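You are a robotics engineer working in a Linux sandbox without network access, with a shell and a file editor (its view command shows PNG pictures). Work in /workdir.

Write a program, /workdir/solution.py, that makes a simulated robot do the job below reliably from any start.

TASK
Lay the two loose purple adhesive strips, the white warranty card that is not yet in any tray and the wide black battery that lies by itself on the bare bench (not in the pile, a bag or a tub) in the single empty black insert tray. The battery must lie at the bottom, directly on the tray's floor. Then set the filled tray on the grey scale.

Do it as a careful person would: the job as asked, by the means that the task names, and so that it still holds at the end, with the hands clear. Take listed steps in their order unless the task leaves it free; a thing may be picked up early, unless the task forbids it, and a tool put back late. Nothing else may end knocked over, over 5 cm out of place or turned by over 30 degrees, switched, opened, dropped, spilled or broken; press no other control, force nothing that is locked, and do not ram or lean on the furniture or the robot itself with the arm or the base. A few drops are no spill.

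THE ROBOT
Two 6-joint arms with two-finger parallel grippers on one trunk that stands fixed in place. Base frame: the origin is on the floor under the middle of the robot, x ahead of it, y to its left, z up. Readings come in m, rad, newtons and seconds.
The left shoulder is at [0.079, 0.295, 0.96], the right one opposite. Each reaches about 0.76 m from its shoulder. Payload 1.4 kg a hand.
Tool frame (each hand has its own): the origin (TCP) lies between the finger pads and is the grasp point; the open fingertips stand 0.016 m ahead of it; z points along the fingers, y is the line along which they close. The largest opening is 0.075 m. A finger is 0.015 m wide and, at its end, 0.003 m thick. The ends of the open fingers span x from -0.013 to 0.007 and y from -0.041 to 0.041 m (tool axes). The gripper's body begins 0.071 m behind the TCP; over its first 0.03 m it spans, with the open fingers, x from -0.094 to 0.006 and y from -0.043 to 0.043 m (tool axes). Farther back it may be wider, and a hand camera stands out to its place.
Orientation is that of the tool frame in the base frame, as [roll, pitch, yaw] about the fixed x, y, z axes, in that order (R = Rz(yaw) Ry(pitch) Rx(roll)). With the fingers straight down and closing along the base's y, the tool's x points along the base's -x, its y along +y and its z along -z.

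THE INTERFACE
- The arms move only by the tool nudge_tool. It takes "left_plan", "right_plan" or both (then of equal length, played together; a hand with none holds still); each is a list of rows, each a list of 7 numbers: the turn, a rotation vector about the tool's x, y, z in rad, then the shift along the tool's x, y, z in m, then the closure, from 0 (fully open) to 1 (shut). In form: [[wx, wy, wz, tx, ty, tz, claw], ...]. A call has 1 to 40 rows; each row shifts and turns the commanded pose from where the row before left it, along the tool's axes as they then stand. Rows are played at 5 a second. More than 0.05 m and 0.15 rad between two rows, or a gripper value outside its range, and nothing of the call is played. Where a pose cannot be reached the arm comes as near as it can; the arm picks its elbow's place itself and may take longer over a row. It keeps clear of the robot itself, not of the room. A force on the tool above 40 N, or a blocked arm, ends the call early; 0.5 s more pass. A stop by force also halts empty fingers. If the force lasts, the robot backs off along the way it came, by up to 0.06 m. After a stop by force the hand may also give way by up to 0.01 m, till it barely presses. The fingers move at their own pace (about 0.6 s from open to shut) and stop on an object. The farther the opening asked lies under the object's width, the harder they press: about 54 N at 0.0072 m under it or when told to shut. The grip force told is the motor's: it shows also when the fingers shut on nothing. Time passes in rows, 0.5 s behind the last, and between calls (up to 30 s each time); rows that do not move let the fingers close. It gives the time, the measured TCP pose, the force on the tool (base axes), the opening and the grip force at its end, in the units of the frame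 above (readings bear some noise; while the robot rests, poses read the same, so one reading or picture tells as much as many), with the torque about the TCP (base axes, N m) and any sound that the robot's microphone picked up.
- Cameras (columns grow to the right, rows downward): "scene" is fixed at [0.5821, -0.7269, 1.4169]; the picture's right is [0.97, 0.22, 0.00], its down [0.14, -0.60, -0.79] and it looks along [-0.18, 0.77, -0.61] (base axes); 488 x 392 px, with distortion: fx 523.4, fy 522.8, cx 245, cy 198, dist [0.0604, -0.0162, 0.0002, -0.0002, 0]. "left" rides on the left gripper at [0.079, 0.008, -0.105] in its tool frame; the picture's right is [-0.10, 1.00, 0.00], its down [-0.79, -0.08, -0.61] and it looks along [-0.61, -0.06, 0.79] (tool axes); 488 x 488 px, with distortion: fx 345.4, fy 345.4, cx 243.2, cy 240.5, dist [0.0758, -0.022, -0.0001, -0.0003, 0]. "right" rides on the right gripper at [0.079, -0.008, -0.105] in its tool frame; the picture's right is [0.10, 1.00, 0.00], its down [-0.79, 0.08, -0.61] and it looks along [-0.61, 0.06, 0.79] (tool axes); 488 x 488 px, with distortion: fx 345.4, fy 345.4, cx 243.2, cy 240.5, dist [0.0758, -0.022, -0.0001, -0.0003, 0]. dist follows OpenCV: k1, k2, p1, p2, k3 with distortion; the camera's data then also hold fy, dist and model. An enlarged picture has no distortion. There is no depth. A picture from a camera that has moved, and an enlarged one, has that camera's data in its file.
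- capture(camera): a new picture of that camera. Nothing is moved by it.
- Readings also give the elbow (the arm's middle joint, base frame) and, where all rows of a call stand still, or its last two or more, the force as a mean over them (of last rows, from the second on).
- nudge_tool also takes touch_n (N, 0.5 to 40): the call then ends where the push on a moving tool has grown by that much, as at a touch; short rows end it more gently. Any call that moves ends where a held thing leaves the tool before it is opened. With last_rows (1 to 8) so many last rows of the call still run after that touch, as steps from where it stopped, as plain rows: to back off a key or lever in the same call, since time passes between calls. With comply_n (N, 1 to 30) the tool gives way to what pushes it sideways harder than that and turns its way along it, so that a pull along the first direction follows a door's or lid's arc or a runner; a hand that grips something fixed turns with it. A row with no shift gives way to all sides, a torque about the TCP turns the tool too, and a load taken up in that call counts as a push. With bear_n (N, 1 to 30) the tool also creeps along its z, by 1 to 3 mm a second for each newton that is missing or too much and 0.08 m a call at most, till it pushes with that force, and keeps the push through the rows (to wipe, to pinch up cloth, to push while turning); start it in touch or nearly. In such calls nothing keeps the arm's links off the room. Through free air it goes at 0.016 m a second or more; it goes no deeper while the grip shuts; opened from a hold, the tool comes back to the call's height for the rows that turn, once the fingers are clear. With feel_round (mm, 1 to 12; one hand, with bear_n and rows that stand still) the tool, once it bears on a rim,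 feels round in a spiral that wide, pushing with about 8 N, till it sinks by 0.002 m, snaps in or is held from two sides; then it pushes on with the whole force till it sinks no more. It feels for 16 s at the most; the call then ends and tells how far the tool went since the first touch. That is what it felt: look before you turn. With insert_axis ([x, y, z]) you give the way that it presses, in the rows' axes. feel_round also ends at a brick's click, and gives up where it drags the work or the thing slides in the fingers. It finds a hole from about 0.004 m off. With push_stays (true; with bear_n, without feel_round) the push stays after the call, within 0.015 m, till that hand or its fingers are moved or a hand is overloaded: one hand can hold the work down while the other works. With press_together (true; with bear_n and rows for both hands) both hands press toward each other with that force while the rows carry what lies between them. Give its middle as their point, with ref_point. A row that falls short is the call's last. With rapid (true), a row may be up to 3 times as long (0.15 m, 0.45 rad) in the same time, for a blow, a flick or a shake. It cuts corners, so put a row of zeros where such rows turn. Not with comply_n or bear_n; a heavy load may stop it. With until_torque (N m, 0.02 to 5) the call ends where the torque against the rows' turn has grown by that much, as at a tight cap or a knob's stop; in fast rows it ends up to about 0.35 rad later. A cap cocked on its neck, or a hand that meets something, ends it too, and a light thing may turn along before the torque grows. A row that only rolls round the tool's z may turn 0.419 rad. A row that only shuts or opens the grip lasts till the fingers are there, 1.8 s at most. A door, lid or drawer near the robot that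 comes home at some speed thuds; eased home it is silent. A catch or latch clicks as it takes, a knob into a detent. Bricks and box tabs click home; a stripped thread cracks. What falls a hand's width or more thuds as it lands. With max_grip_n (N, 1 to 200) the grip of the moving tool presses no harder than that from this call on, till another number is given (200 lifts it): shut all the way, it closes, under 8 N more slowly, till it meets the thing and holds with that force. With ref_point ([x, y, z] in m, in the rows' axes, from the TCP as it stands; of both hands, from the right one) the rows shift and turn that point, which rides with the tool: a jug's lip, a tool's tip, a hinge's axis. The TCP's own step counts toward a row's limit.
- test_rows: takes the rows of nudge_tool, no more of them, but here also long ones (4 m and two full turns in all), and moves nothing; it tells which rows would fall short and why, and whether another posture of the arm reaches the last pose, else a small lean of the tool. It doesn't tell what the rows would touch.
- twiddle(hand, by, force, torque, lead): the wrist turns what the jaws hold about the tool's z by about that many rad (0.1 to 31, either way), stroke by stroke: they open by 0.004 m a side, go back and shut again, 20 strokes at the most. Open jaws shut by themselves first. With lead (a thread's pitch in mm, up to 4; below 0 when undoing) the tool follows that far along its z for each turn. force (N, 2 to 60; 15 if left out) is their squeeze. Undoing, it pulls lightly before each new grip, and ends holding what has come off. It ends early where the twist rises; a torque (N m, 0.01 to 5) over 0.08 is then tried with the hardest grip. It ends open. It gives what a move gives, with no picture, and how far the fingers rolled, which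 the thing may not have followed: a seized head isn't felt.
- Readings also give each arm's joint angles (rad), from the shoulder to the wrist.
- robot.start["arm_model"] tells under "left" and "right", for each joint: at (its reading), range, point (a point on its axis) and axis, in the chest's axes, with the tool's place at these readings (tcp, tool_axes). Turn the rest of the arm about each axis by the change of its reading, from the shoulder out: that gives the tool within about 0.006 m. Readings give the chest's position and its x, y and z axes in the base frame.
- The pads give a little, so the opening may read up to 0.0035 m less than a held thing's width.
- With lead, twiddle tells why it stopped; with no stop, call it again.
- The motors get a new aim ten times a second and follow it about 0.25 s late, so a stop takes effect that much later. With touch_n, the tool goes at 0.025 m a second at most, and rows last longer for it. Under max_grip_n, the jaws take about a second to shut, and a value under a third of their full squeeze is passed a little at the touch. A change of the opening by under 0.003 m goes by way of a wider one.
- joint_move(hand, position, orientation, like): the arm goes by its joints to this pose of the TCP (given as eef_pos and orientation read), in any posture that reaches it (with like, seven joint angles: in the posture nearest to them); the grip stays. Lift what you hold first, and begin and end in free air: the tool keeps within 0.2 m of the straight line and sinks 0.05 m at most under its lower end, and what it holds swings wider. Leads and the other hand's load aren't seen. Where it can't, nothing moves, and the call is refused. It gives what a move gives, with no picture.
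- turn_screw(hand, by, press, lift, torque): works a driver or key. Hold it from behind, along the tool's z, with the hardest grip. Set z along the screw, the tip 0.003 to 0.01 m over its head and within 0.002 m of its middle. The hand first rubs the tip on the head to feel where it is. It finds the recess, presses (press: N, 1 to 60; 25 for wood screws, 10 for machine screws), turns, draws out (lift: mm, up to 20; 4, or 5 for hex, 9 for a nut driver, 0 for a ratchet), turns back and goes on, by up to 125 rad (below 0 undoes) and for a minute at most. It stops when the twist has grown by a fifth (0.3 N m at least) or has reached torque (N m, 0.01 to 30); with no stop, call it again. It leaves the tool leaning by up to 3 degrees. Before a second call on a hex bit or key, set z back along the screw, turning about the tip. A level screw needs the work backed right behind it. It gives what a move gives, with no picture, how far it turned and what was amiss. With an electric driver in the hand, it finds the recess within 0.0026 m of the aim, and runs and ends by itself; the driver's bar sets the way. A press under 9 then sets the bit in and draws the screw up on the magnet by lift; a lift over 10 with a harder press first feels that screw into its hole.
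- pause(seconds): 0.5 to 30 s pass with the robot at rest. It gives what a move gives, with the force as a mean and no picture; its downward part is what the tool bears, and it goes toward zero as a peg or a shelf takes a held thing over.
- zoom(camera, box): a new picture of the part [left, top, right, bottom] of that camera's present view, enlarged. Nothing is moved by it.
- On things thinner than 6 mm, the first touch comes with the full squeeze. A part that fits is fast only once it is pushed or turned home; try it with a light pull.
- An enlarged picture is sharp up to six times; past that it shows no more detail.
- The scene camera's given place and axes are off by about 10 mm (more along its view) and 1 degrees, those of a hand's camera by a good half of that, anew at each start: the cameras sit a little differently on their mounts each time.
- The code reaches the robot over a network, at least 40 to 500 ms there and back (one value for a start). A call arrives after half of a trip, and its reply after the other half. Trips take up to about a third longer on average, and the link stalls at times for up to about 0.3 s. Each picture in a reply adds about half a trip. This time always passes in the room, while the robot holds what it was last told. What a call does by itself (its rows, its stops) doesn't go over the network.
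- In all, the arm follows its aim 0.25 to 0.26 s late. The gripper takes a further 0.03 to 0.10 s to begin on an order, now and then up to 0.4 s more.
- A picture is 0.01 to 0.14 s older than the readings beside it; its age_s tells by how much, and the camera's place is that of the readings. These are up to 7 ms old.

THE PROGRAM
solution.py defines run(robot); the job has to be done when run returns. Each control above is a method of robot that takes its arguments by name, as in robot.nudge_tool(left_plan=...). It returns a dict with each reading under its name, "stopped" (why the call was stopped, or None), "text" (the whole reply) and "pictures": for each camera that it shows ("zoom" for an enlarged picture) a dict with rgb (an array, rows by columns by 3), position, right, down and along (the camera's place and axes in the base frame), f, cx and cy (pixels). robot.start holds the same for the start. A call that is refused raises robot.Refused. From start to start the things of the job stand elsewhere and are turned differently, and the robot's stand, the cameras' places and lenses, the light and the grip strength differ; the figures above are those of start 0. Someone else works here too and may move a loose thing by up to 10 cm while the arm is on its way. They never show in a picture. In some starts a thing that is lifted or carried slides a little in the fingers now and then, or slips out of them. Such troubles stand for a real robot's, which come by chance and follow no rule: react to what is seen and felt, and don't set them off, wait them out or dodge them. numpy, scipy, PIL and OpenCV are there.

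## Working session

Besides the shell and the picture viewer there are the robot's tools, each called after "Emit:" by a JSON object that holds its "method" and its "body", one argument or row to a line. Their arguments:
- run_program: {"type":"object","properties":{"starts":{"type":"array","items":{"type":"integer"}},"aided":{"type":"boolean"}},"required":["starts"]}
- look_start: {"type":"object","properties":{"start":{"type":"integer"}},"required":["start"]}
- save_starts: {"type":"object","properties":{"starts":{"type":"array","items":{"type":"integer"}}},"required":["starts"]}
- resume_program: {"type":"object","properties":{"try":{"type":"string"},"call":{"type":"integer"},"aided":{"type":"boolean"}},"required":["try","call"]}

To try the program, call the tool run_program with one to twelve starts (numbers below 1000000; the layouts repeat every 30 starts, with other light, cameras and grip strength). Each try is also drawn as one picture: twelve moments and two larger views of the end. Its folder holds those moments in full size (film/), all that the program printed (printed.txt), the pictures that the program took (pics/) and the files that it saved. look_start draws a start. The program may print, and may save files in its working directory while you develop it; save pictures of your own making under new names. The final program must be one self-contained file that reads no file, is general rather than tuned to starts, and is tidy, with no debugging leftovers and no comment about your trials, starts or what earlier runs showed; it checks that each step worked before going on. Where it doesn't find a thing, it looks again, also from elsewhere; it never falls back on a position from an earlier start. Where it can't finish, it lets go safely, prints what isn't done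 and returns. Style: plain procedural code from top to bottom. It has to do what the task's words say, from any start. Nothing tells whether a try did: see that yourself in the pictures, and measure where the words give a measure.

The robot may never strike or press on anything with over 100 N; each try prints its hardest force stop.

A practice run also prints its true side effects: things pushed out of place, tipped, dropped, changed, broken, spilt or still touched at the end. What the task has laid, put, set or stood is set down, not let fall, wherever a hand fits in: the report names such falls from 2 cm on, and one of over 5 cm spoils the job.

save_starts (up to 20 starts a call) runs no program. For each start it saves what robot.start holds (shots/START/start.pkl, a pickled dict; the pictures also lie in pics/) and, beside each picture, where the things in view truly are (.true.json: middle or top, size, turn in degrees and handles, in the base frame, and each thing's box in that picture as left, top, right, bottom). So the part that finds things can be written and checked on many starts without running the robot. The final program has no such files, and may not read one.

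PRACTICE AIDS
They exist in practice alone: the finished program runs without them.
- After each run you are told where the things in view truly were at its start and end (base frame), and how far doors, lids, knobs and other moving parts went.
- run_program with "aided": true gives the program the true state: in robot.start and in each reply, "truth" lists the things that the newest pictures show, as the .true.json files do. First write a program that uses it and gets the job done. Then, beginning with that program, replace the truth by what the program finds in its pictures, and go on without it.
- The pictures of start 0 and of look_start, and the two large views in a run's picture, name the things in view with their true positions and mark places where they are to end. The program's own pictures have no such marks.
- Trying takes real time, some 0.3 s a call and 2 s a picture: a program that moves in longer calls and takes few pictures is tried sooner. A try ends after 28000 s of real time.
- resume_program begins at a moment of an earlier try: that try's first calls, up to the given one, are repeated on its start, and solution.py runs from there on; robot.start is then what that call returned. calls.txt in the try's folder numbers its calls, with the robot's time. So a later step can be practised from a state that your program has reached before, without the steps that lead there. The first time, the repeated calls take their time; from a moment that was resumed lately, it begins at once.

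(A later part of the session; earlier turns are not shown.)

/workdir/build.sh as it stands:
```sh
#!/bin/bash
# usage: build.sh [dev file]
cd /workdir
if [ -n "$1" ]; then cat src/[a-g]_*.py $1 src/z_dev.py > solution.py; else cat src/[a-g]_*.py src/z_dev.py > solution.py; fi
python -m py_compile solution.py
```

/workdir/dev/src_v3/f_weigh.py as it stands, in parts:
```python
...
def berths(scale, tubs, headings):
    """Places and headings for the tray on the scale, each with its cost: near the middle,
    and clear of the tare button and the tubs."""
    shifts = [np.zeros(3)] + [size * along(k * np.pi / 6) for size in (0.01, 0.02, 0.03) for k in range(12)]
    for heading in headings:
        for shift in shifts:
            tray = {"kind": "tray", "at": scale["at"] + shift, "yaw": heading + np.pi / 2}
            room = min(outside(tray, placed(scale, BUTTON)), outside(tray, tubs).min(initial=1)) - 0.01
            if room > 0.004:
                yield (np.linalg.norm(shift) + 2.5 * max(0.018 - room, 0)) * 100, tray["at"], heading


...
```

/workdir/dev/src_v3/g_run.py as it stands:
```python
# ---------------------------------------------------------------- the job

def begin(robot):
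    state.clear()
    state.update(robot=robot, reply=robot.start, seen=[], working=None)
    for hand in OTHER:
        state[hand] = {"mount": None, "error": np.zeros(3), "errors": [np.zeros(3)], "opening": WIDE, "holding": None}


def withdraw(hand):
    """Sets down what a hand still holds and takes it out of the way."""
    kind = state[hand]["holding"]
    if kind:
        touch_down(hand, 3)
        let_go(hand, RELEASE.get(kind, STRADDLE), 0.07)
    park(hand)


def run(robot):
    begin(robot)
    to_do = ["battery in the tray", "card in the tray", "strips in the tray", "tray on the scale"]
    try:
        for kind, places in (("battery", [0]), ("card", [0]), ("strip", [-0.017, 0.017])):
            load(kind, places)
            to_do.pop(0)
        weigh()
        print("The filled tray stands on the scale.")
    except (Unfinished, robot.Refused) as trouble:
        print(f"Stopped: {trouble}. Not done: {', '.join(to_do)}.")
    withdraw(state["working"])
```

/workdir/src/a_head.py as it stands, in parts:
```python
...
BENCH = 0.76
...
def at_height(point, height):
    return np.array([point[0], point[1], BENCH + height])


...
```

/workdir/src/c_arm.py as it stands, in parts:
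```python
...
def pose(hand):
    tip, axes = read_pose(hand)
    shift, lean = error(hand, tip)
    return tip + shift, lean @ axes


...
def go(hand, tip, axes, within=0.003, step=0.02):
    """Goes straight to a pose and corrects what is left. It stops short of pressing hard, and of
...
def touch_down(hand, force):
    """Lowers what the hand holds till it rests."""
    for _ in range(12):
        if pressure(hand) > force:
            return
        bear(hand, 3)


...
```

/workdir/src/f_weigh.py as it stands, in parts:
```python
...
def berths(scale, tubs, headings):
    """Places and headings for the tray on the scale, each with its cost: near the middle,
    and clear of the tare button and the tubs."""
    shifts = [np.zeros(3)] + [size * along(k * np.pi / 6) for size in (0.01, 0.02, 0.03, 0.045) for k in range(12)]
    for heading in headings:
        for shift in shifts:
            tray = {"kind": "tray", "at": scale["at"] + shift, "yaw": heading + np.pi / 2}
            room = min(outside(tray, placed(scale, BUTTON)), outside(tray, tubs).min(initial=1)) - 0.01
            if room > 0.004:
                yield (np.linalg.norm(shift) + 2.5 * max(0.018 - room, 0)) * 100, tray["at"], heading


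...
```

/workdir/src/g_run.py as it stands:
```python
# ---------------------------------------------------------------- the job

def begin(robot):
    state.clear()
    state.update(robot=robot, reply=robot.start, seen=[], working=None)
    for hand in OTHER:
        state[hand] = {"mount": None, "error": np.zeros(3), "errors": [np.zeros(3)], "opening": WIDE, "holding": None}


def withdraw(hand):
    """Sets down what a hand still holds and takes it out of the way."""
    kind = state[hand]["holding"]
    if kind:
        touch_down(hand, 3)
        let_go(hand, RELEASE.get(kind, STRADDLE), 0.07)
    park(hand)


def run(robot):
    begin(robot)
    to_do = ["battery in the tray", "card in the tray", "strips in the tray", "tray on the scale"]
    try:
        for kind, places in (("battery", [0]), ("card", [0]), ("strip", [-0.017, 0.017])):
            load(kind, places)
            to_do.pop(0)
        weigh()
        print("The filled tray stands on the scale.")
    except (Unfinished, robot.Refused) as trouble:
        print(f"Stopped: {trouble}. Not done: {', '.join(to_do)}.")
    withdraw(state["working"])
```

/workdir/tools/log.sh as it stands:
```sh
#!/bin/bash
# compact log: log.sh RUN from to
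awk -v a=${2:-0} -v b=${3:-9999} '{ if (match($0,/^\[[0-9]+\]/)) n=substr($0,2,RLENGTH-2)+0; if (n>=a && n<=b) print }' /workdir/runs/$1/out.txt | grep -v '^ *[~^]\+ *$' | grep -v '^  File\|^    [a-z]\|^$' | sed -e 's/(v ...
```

```bash
cd /workdir && python tools/sum.py runs/046_*; grep -E "INJECT|tilt_for|> stroke|< stroke|plan_carry|try_berth|survey|find = <scale|find = \(view <scale|turning" -A0 runs/046_start27/out.txt runs/046_start14/out.txt | cut -c10-210; tools/log.sh 046_start27 255 323 200 | grep "look\|TRUTH" | tail -22
```

```text
start14 DRAG14 INJ B58 p.68 in1 C93 p.75 in1 S138 in0 S172 in1 S210 in2 T283 L LOST306 LOST306 w.50 onF T337 MISS355 w.57 onT OK end389 | tilt 1/39 1/36 2/34 1/35 | battery 14->18 [-32,-60,0]
start27 DRAG10 INJ DRAG63 B85 p.62 in1 C121 p.81 in1 S160 in1 S198 in2 T262 w.47 onT OK end323 | tilt 1/39 4/34 6/35 4/38 | battery 66->83 [-27,21,0]
start27/out.txt:[10] > stroke (right <battery 0.564,-0.057 y136 s0.93 m0.95 v1.0> [0.564,-0.057,0.760] [0.055,-0.060,0.000] 0.010 True)

start27/out.txt:[31] < stroke  = None 

start27/out.txt:[31] INJECT moved batt[0.594, -0.103, 0.762] y-47 t0 stri[0.605, 0.11, 0.76] top0.76 stri[0.64, 0.082, 0.76] top0.76 card[0.559, 0.163, 0.76] top0.76 tray[0.431, 0.078, 0.767] y-45 t0

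start27/out.txt:[53]  < tilt_for (left) = None 

start27/out.txt:[63]  > stroke (right <battery 0.607,-0.102 y134 s0.94 m0.96 v1.0> [0.599,-0.096,0.760] [-0.048,0.036,-0.000] 0.010 True)

start27/out.txt:[79]  < stroke  = None 

start27/out.txt:[85]  < tilt_for (left) = 0.768 

start27/out.txt:[121]  < tilt_for (left) = 0.384 

start27/out.txt:[160]  < tilt_for (left) = 0.733 

start27/out.txt:[198]  < tilt_for (left) = 0.593 

start27/out.txt:[254]  < turning_place (right [0.444,0.073,0.760] [0.705,-0.311,0.760] R) = [0.575,-0.119,0.760] 
start27/out.txt:[254]  < plan_carry (right R) = (-1 0.795 0.698 [0.705,-0.311,0.760] -0.587) 

start27/out.txt:[258]  < try_berth (right -1 0.698 [0.705,-0.311,0.760] -0.587) = [0.702,-0.317,0.760] 

start27/out.txt:[284]  < turning_place (right [0.434,0.068,0.760] [0.702,-0.317,0.760] R) = [0.568,-0.125,0.760] 

start27/out.txt:[322]  < survey (right) = (<tray 0.706,-0.311 y48 s0.47 m0.00 v0.0> True) 

start14/out.txt:[14] > stroke (right <battery 0.528,-0.088 y133 s0.94 m0.70 v1.0> [0.528,-0.088,0.760] [0.055,-0.060,0.000] 0.010 True)

start14/out.txt:[28] < stroke  = None 

start14/out.txt:[28] INJECT moved batt[0.484, -0.152, 0.762] y-43 t0 stri[0.569, 0.074, 0.76] top0.76 stri[0.605, 0.046, 0.76] top0.76 card[0.523, 0.127, 0.76] top0.76 tray[0.396, 0.043, 0.767] y-45 t0

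start14/out.txt:[58]  < tilt_for (left) = 0.768 

start14/out.txt:[93]  < tilt_for (left) = 0.140 

start14/out.txt:[138]  < tilt_for (left) = 0.559 

start14/out.txt:[172]  < tilt_for (left) = 0.698 

start14/out.txt:[210]  < tilt_for (left) = 0.768 

start14/out.txt:[275]  < turning_place (right [0.389,0.056,0.760] [0.697,-0.348,0.760] R) = [0.543,-0.146,0.760] 
start14/out.txt:[275]  < plan_carry (right R) = (1 0.741 0.698 [0.697,-0.348,0.760] 0.971) 

start14/out.txt:[279]  < try_berth (right 1 0.698 [0.697,-0.348,0.760] 0.971) = [0.688,-0.338,0.760] 

start14/out.txt:[312]  < survey (right) = (<tray 0.393,0.042 y132 s0.50 m0.00 v0.0> False) 

start14/out.txt:[329]  < turning_place (right [0.392,0.058,0.760] [0.697,-0.348,0.760] R) = [0.535,-0.148,0.760] 
start14/out.txt:[329]  < plan_carry (right R) = (1 0.752 0.698 [0.697,-0.348,0.760] 0.971) 

start14/out.txt:[333]  < try_berth (right 1 0.698 [0.697,-0.348,0.760] 0.971) = [0.691,-0.339,0.760] 

start14/out.txt:[356]  < turning_place (right [0.391,0.059,0.760] [0.691,-0.339,0.760] R) = [0.531,-0.143,0.760] 

start14/out.txt:[388]  < survey (right) = (<tray 0.693,-0.345 y150 s0.57 m0.00 v0.0> True) 
[256] < look (<scale .722,-.276 y119 s0.95 m1.00 v0.3>)) lean=[ 2.1 -6.4] sag=9.0 h=105
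[258] < look (<scale .725,-.278 y120 s0.95 m1.00 v0.4>)) lean=[ 1.9 -4.9] sag=7.1 h=60
[260] < look (<scale .728,-.270 y121 s0.90 m1.00 v0.8>)) lean=[ 0.9 -5.1] sag=5.6 h=140
[262] < look (<tray .443,.075 y136 s1.00 m0.94 v1.0>)) lean=[-0. -7.2] sag=-1.4 h=156
[265] < look (<tray .438,.071 y135 s1.00 m0.93 v0.4>)) lean=[ 1.8 -7.3] sag=1.9 h=56
[267] < look (<tray .434,.068 y136 s1.00 m0.98 v0.5>)) lean=[ 1.2 -7.4] sag=3.5 h=26
 TRUTH batt[.432,.078,0.81] y-43 t1 stri[.446,.067,.813] stri[0.42,.089,.813] card[.431,.077,.812] tray[.432,.079,.813] y-43 t1 tray[.518,.651,.807] y-49 t0
 TRUTH batt[.565,-.119,.806] y-42 t1 stri[.579,-0.13,.808] stri[.553,-.108,.809] card[.564,-0.12,.808] tray[.565,-.118,.808] y-43 t1 tray[.518,.651,.807] y-49 t0 tray[.519,.649,.794] y-50 t0
 TRUTH batt[.568,-.122,.805] y-122 t4 stri[.561,-.137,.808] stri[.577,-.107,.806] card[.567,-0.12,.807] tray[0.57,-.121,.807] y-122 t4
 TRUTH batt[0.57,-.121,.806] y-122 t6 stri[.562,-.136,.809] stri[.578,-.106,.808] card[.569,-.119,.808] tray[.571,-0.12,.808] y-122 t6
 TRUTH batt[.702,-.316,.808] y-121 t4 stri[.695,-.331,.811] stri[.711,-.301,0.81] card[.701,-.314,0.81] tray[.704,-.315,0.81] y-122 t4
 TRUTH batt[.692,-.327,.782] y-129 t0 stri[.661,-.352,.785] stri[.685,-.323,.785] card[.679,-.332,.784] tray[0.7,-.324,.785] y-130 t0
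[322] < look (<scale .726,-.269 y121 s0.95 m1.00 v0.2>)) lean=[ 1.1 -5.4] sag=2.5 h=149
 TRUTH batt[.692,-.327,.782] y-129 t0 stri[.661,-.352,.785] stri[.685,-.323,.785] card[.679,-.332,.784] tray[0.7,-.324,.785] y-130 t0
```

```bash
cd /workdir && tools/log.sh 046_start27 305 323 200 | grep -v TRUTH; echo; tools/log.sh 046_start14 283 312 200 | cut -c1-200;  tools/log.sh 046_start14 345 360 200 | grep -v TRUTH; grep -h -A3 "> set_down" runs/0{39,41}_*/out.txt | grep touch_down | sed 's/.*tip=//' | tr '\n' ' '
```

```text
[306] < grips True tip=[.556,-.242,.044] Fz=0.0 w=.0078 g=44
[307] < grips True tip=[.590,-.292,.045] Fz=-0.4 w=.0078 g=43
[308] < grips True tip=[.625,-.341,.044] Fz=-0.5 w=.0078 g=43
[309] < grips True tip=[.655,-.388,.047] Fz=-0.2 w=.0078 g=43
[309] < move_tray = True 
[310] > set_down (right .018)
[310] < grips True tip=[.655,-.388,.047] Fz=-0.2 w=.0078 g=43
[316] < touch_down None tip=[.655,-.387,.021] Fz=4.3 w=.0078 g=44
[320] < set_down = None 
[322] < look (<scale .726,-.269 y121 s0.95 m1.00 v0.2>)) lean=[ 1.1 -5.4] sag=2.5 h=149
[322] < by_walls ([.702,-.317,.760] .080) = <tray .706,-.311 y48 s0.47 m0.00 v0.0> 
[322] < survey (<tray .706,-.311 y48 s0.47 m0.00 v0.0> True) 
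[322] < weigh = None 
[322] PRINT The filled tray stands on the scale.
[323] END cpu 48 batt[.692,-.327,.782] y-129 t0 stri[.661,-.352,.785] stri[.685,-.323,.785] card[.679,-.332,.784] tray[0.7,-.324,.785] y-130 t0

[283] < look (<tray .391,.053 y132 s1.06 m0.87 v1.0>)) lean=[-0.7 1.8] sag=-0.5 h=158
[283] < find = <tray .391,.053 y132 s1.06 m0.87 v1.0>) 
[283] > take_tray (right 1 .741 .698)
[286] < look (<tray .401,.064 y134 s1.06 m0.92 v0.5>)) lean=[-3.2 1.9] sag=-1.7 h=50
[291] < look (<tray .393,.054 y133 s1.06 m0.93 v0.5>)) lean=[-2.3 2.8] sag=-6.3 h=21
[294] < look (<tray .393,.056 y134 s1.06 m0.96 v0.5>)) lean=[-2.8 3.1] sag=-6.8 h=27
[298] < touch_down None tip=[.333,.121,.006] Fz=3.3 w=.0282 g=0
[303] < grips True tip=[.331,.117,.012] Fz=-4.1 w=.0034 g=57
[305] STOPPED stopped in row 1 (right hand): the held thing left the tool; the commanded pose is now the measured one
[306] < grips False tip=[.333,.121,.046] Fz=0.1 w=.0000 g=39
[306] < take_tray = None 
 TRUTH batt[.395,.044,.764] y-44 t0 stri[.406,.031,.767] stri[.384,.055,.767] card[.389,.046,.766] tray[.393,.047,.767] y-44 t0 stri[0.44,.646,.803] tray[.483,.616,.807] y-49 t0 tray[.483,.614,.794] y
[306] > set_down (right .018)
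[306] < grips False tip=[.333,.121,.046] Fz=0.1 w=.0000 g=39
[310] < set_down = None 
 TRUTH batt[.395,.044,.764] y-44 t0 stri[.406,.031,.767] stri[.384,.055,.767] card[.389,.046,.766] tray[.393,.047,.767] y-44 t0 stri[0.44,.646,.803] tray[.483,.616,.807] y-49 t0 tray[.483,.614,.794] y
[312] < look ()) lean=[-1.6 1.1] sag=-1.4 h=160
[312] < by_walls ([.393,.056,.760] .080) = <tray .393,.042 y132 s0.50 m0.00 v0.0> 
[312] < survey (<tray .393,.042 y132 s0.50 m0.00 v0.0> False) 
[312] > find (right tray)
[349] < touch_down None tip=[.331,.123,.006] Fz=3.5 w=.0281 g=0
[355] < go False MISS tip=[.327,.117,.009] Fz=-2.8 w=.0038 g=57
[355] < grips True tip=[.327,.117,.009] Fz=-2.8 w=.0038 g=57
[356] < grips True tip=[.329,.120,.041] Fz=-3.6 w=.0038 g=57
[356] < take_tray = .763 
[356] < turning_place [.531,-.143,.760] 
[356] > move_tray (right 1 .698 [.531,-.143,.760] .763)
[357] < grips True tip=[.357,.082,.047] Fz=-1.2 w=.0038 g=57
[358] < grips True tip=[.385,.039,.044] Fz=-2.9 w=.0038 g=57
[359] < grips True tip=[.414,.001,.044] Fz=-2.9 w=.0038 g=57
[360] < grips True tip=[.441,-.039,.044] Fz=-2.1 w=.0038 g=57
[0.553,-0.310,0.025] Fz=5.0 w=0.0060 g=34 [0.512,-0.203,0.024] Fz=3.8 w=0.0038 g=56 [0.516,-0.219,0.024] Fz=3.9 w=0.0039 g=51 [0.510,-0.184,0.021] Fz=4.4 w=0.0039 g=52 [0.546,-0.202,0.023] Fz=6.8 w=0.0039 g=56 [0.518,-0.278,0.020] Fz=3.3 w=0.0057 g=46 [0.290,0.046,0.005] Fz=3.3 w=0.0067 g=34 [0.459,-0.185,0.024] Fz=5.1 w=0.0080 g=38 [0.518,-0.106,0.028] Fz=6.6 w=0.0040 g=58 [0.529,-0.287,0.021] Fz=5.9 w=0.0042 g=51 [0.286,0.055,0.008] Fz=3.9 w=0.0042 g=50 [0.546,-0.327,0.021] Fz=4.2 w=0.0041 g=51 [0.594,-0.350,0.025] Fz=5.5 w=0.0051 g=51 [0.570,-0.177,0.026] Fz=6.4 w=0.0039 g=57 [0.500,-0.165,0.025] Fz=3.9 w=0.0040 g=54 [0.521,-0.276,0.024] Fz=3.3 w=0.0060 g=54 [0.532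,-0.285,0.022] Fz=4.0 w=0.0041 g=50 [0.602,-0.261,0.023] Fz=4.5 w=0.0034 g=57 [0.609,-0.258,0.026] Fz=4.7 w=0.0056 g=56 [0.657,-0.304,0.022] Fz=3.3 w=0.0076 g=54 [0.619,-0.288,0.024] Fz=3.6 w=0.0037 g=57 [0.603,-0.192,0.028] Fz=4.6 w=0.0041 g=53 [0.593,-0.251,0.022] Fz=4.1 w=0.0040 g=59 [0.625,-0.231,0.023] Fz=3.5 w=0.0038 g=59 [0.613,-0.350,0.022] Fz=4.7 w=0.0070 g=38 [0.577,-0.127,0.024] Fz=5.2 w=0.0039 g=55 
```

```bash
cd /workdir && python - <<'E'
def sub(path, old, new):
    s=open(path).read(); assert s.count(old)==1,(path,old[:60],s.count(old)); open(path,'w').write(s.replace(old,new))
sub('src/f_weigh.py','(0.01, 0.02, 0.03, 0.045)','(0.01, 0.02, 0.03)')
sub('src/g_run.py','''    if kind:
        touch_down(hand, 3)
''','''    if kind:
        tip, axes = pose(hand)
        go(hand, at_height(tip, min(tip[2] - BENCH, 0.055)), axes, 0.01, 0.01)
        touch_down(hand, 3)
''')
import glob
for i,f in enumerate(sorted(glob.glob('src/[a-g]_*.py'))):
    s=open(f).read().strip('\n')+'\n'
    open(f,'w').write(('\n\n' if i else '')+s)
E
./build.sh; cat src/[a-g]_*.py > /tmp/final.py; awk 'length>120{print FILENAME": "FNR": "length}' src/[a-g]_*.py; python -m pyflakes /tmp/final.py 2>&1 | head; python -m pycodestyle --max-line-length=120 /tmp/final.py 2>&1 | head; cp -r src dev/src_v4
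```

```text
src/b_vision.py: 121: 123
python3.13: No module named pyflakes
python3.13: No module named pycodestyle
```

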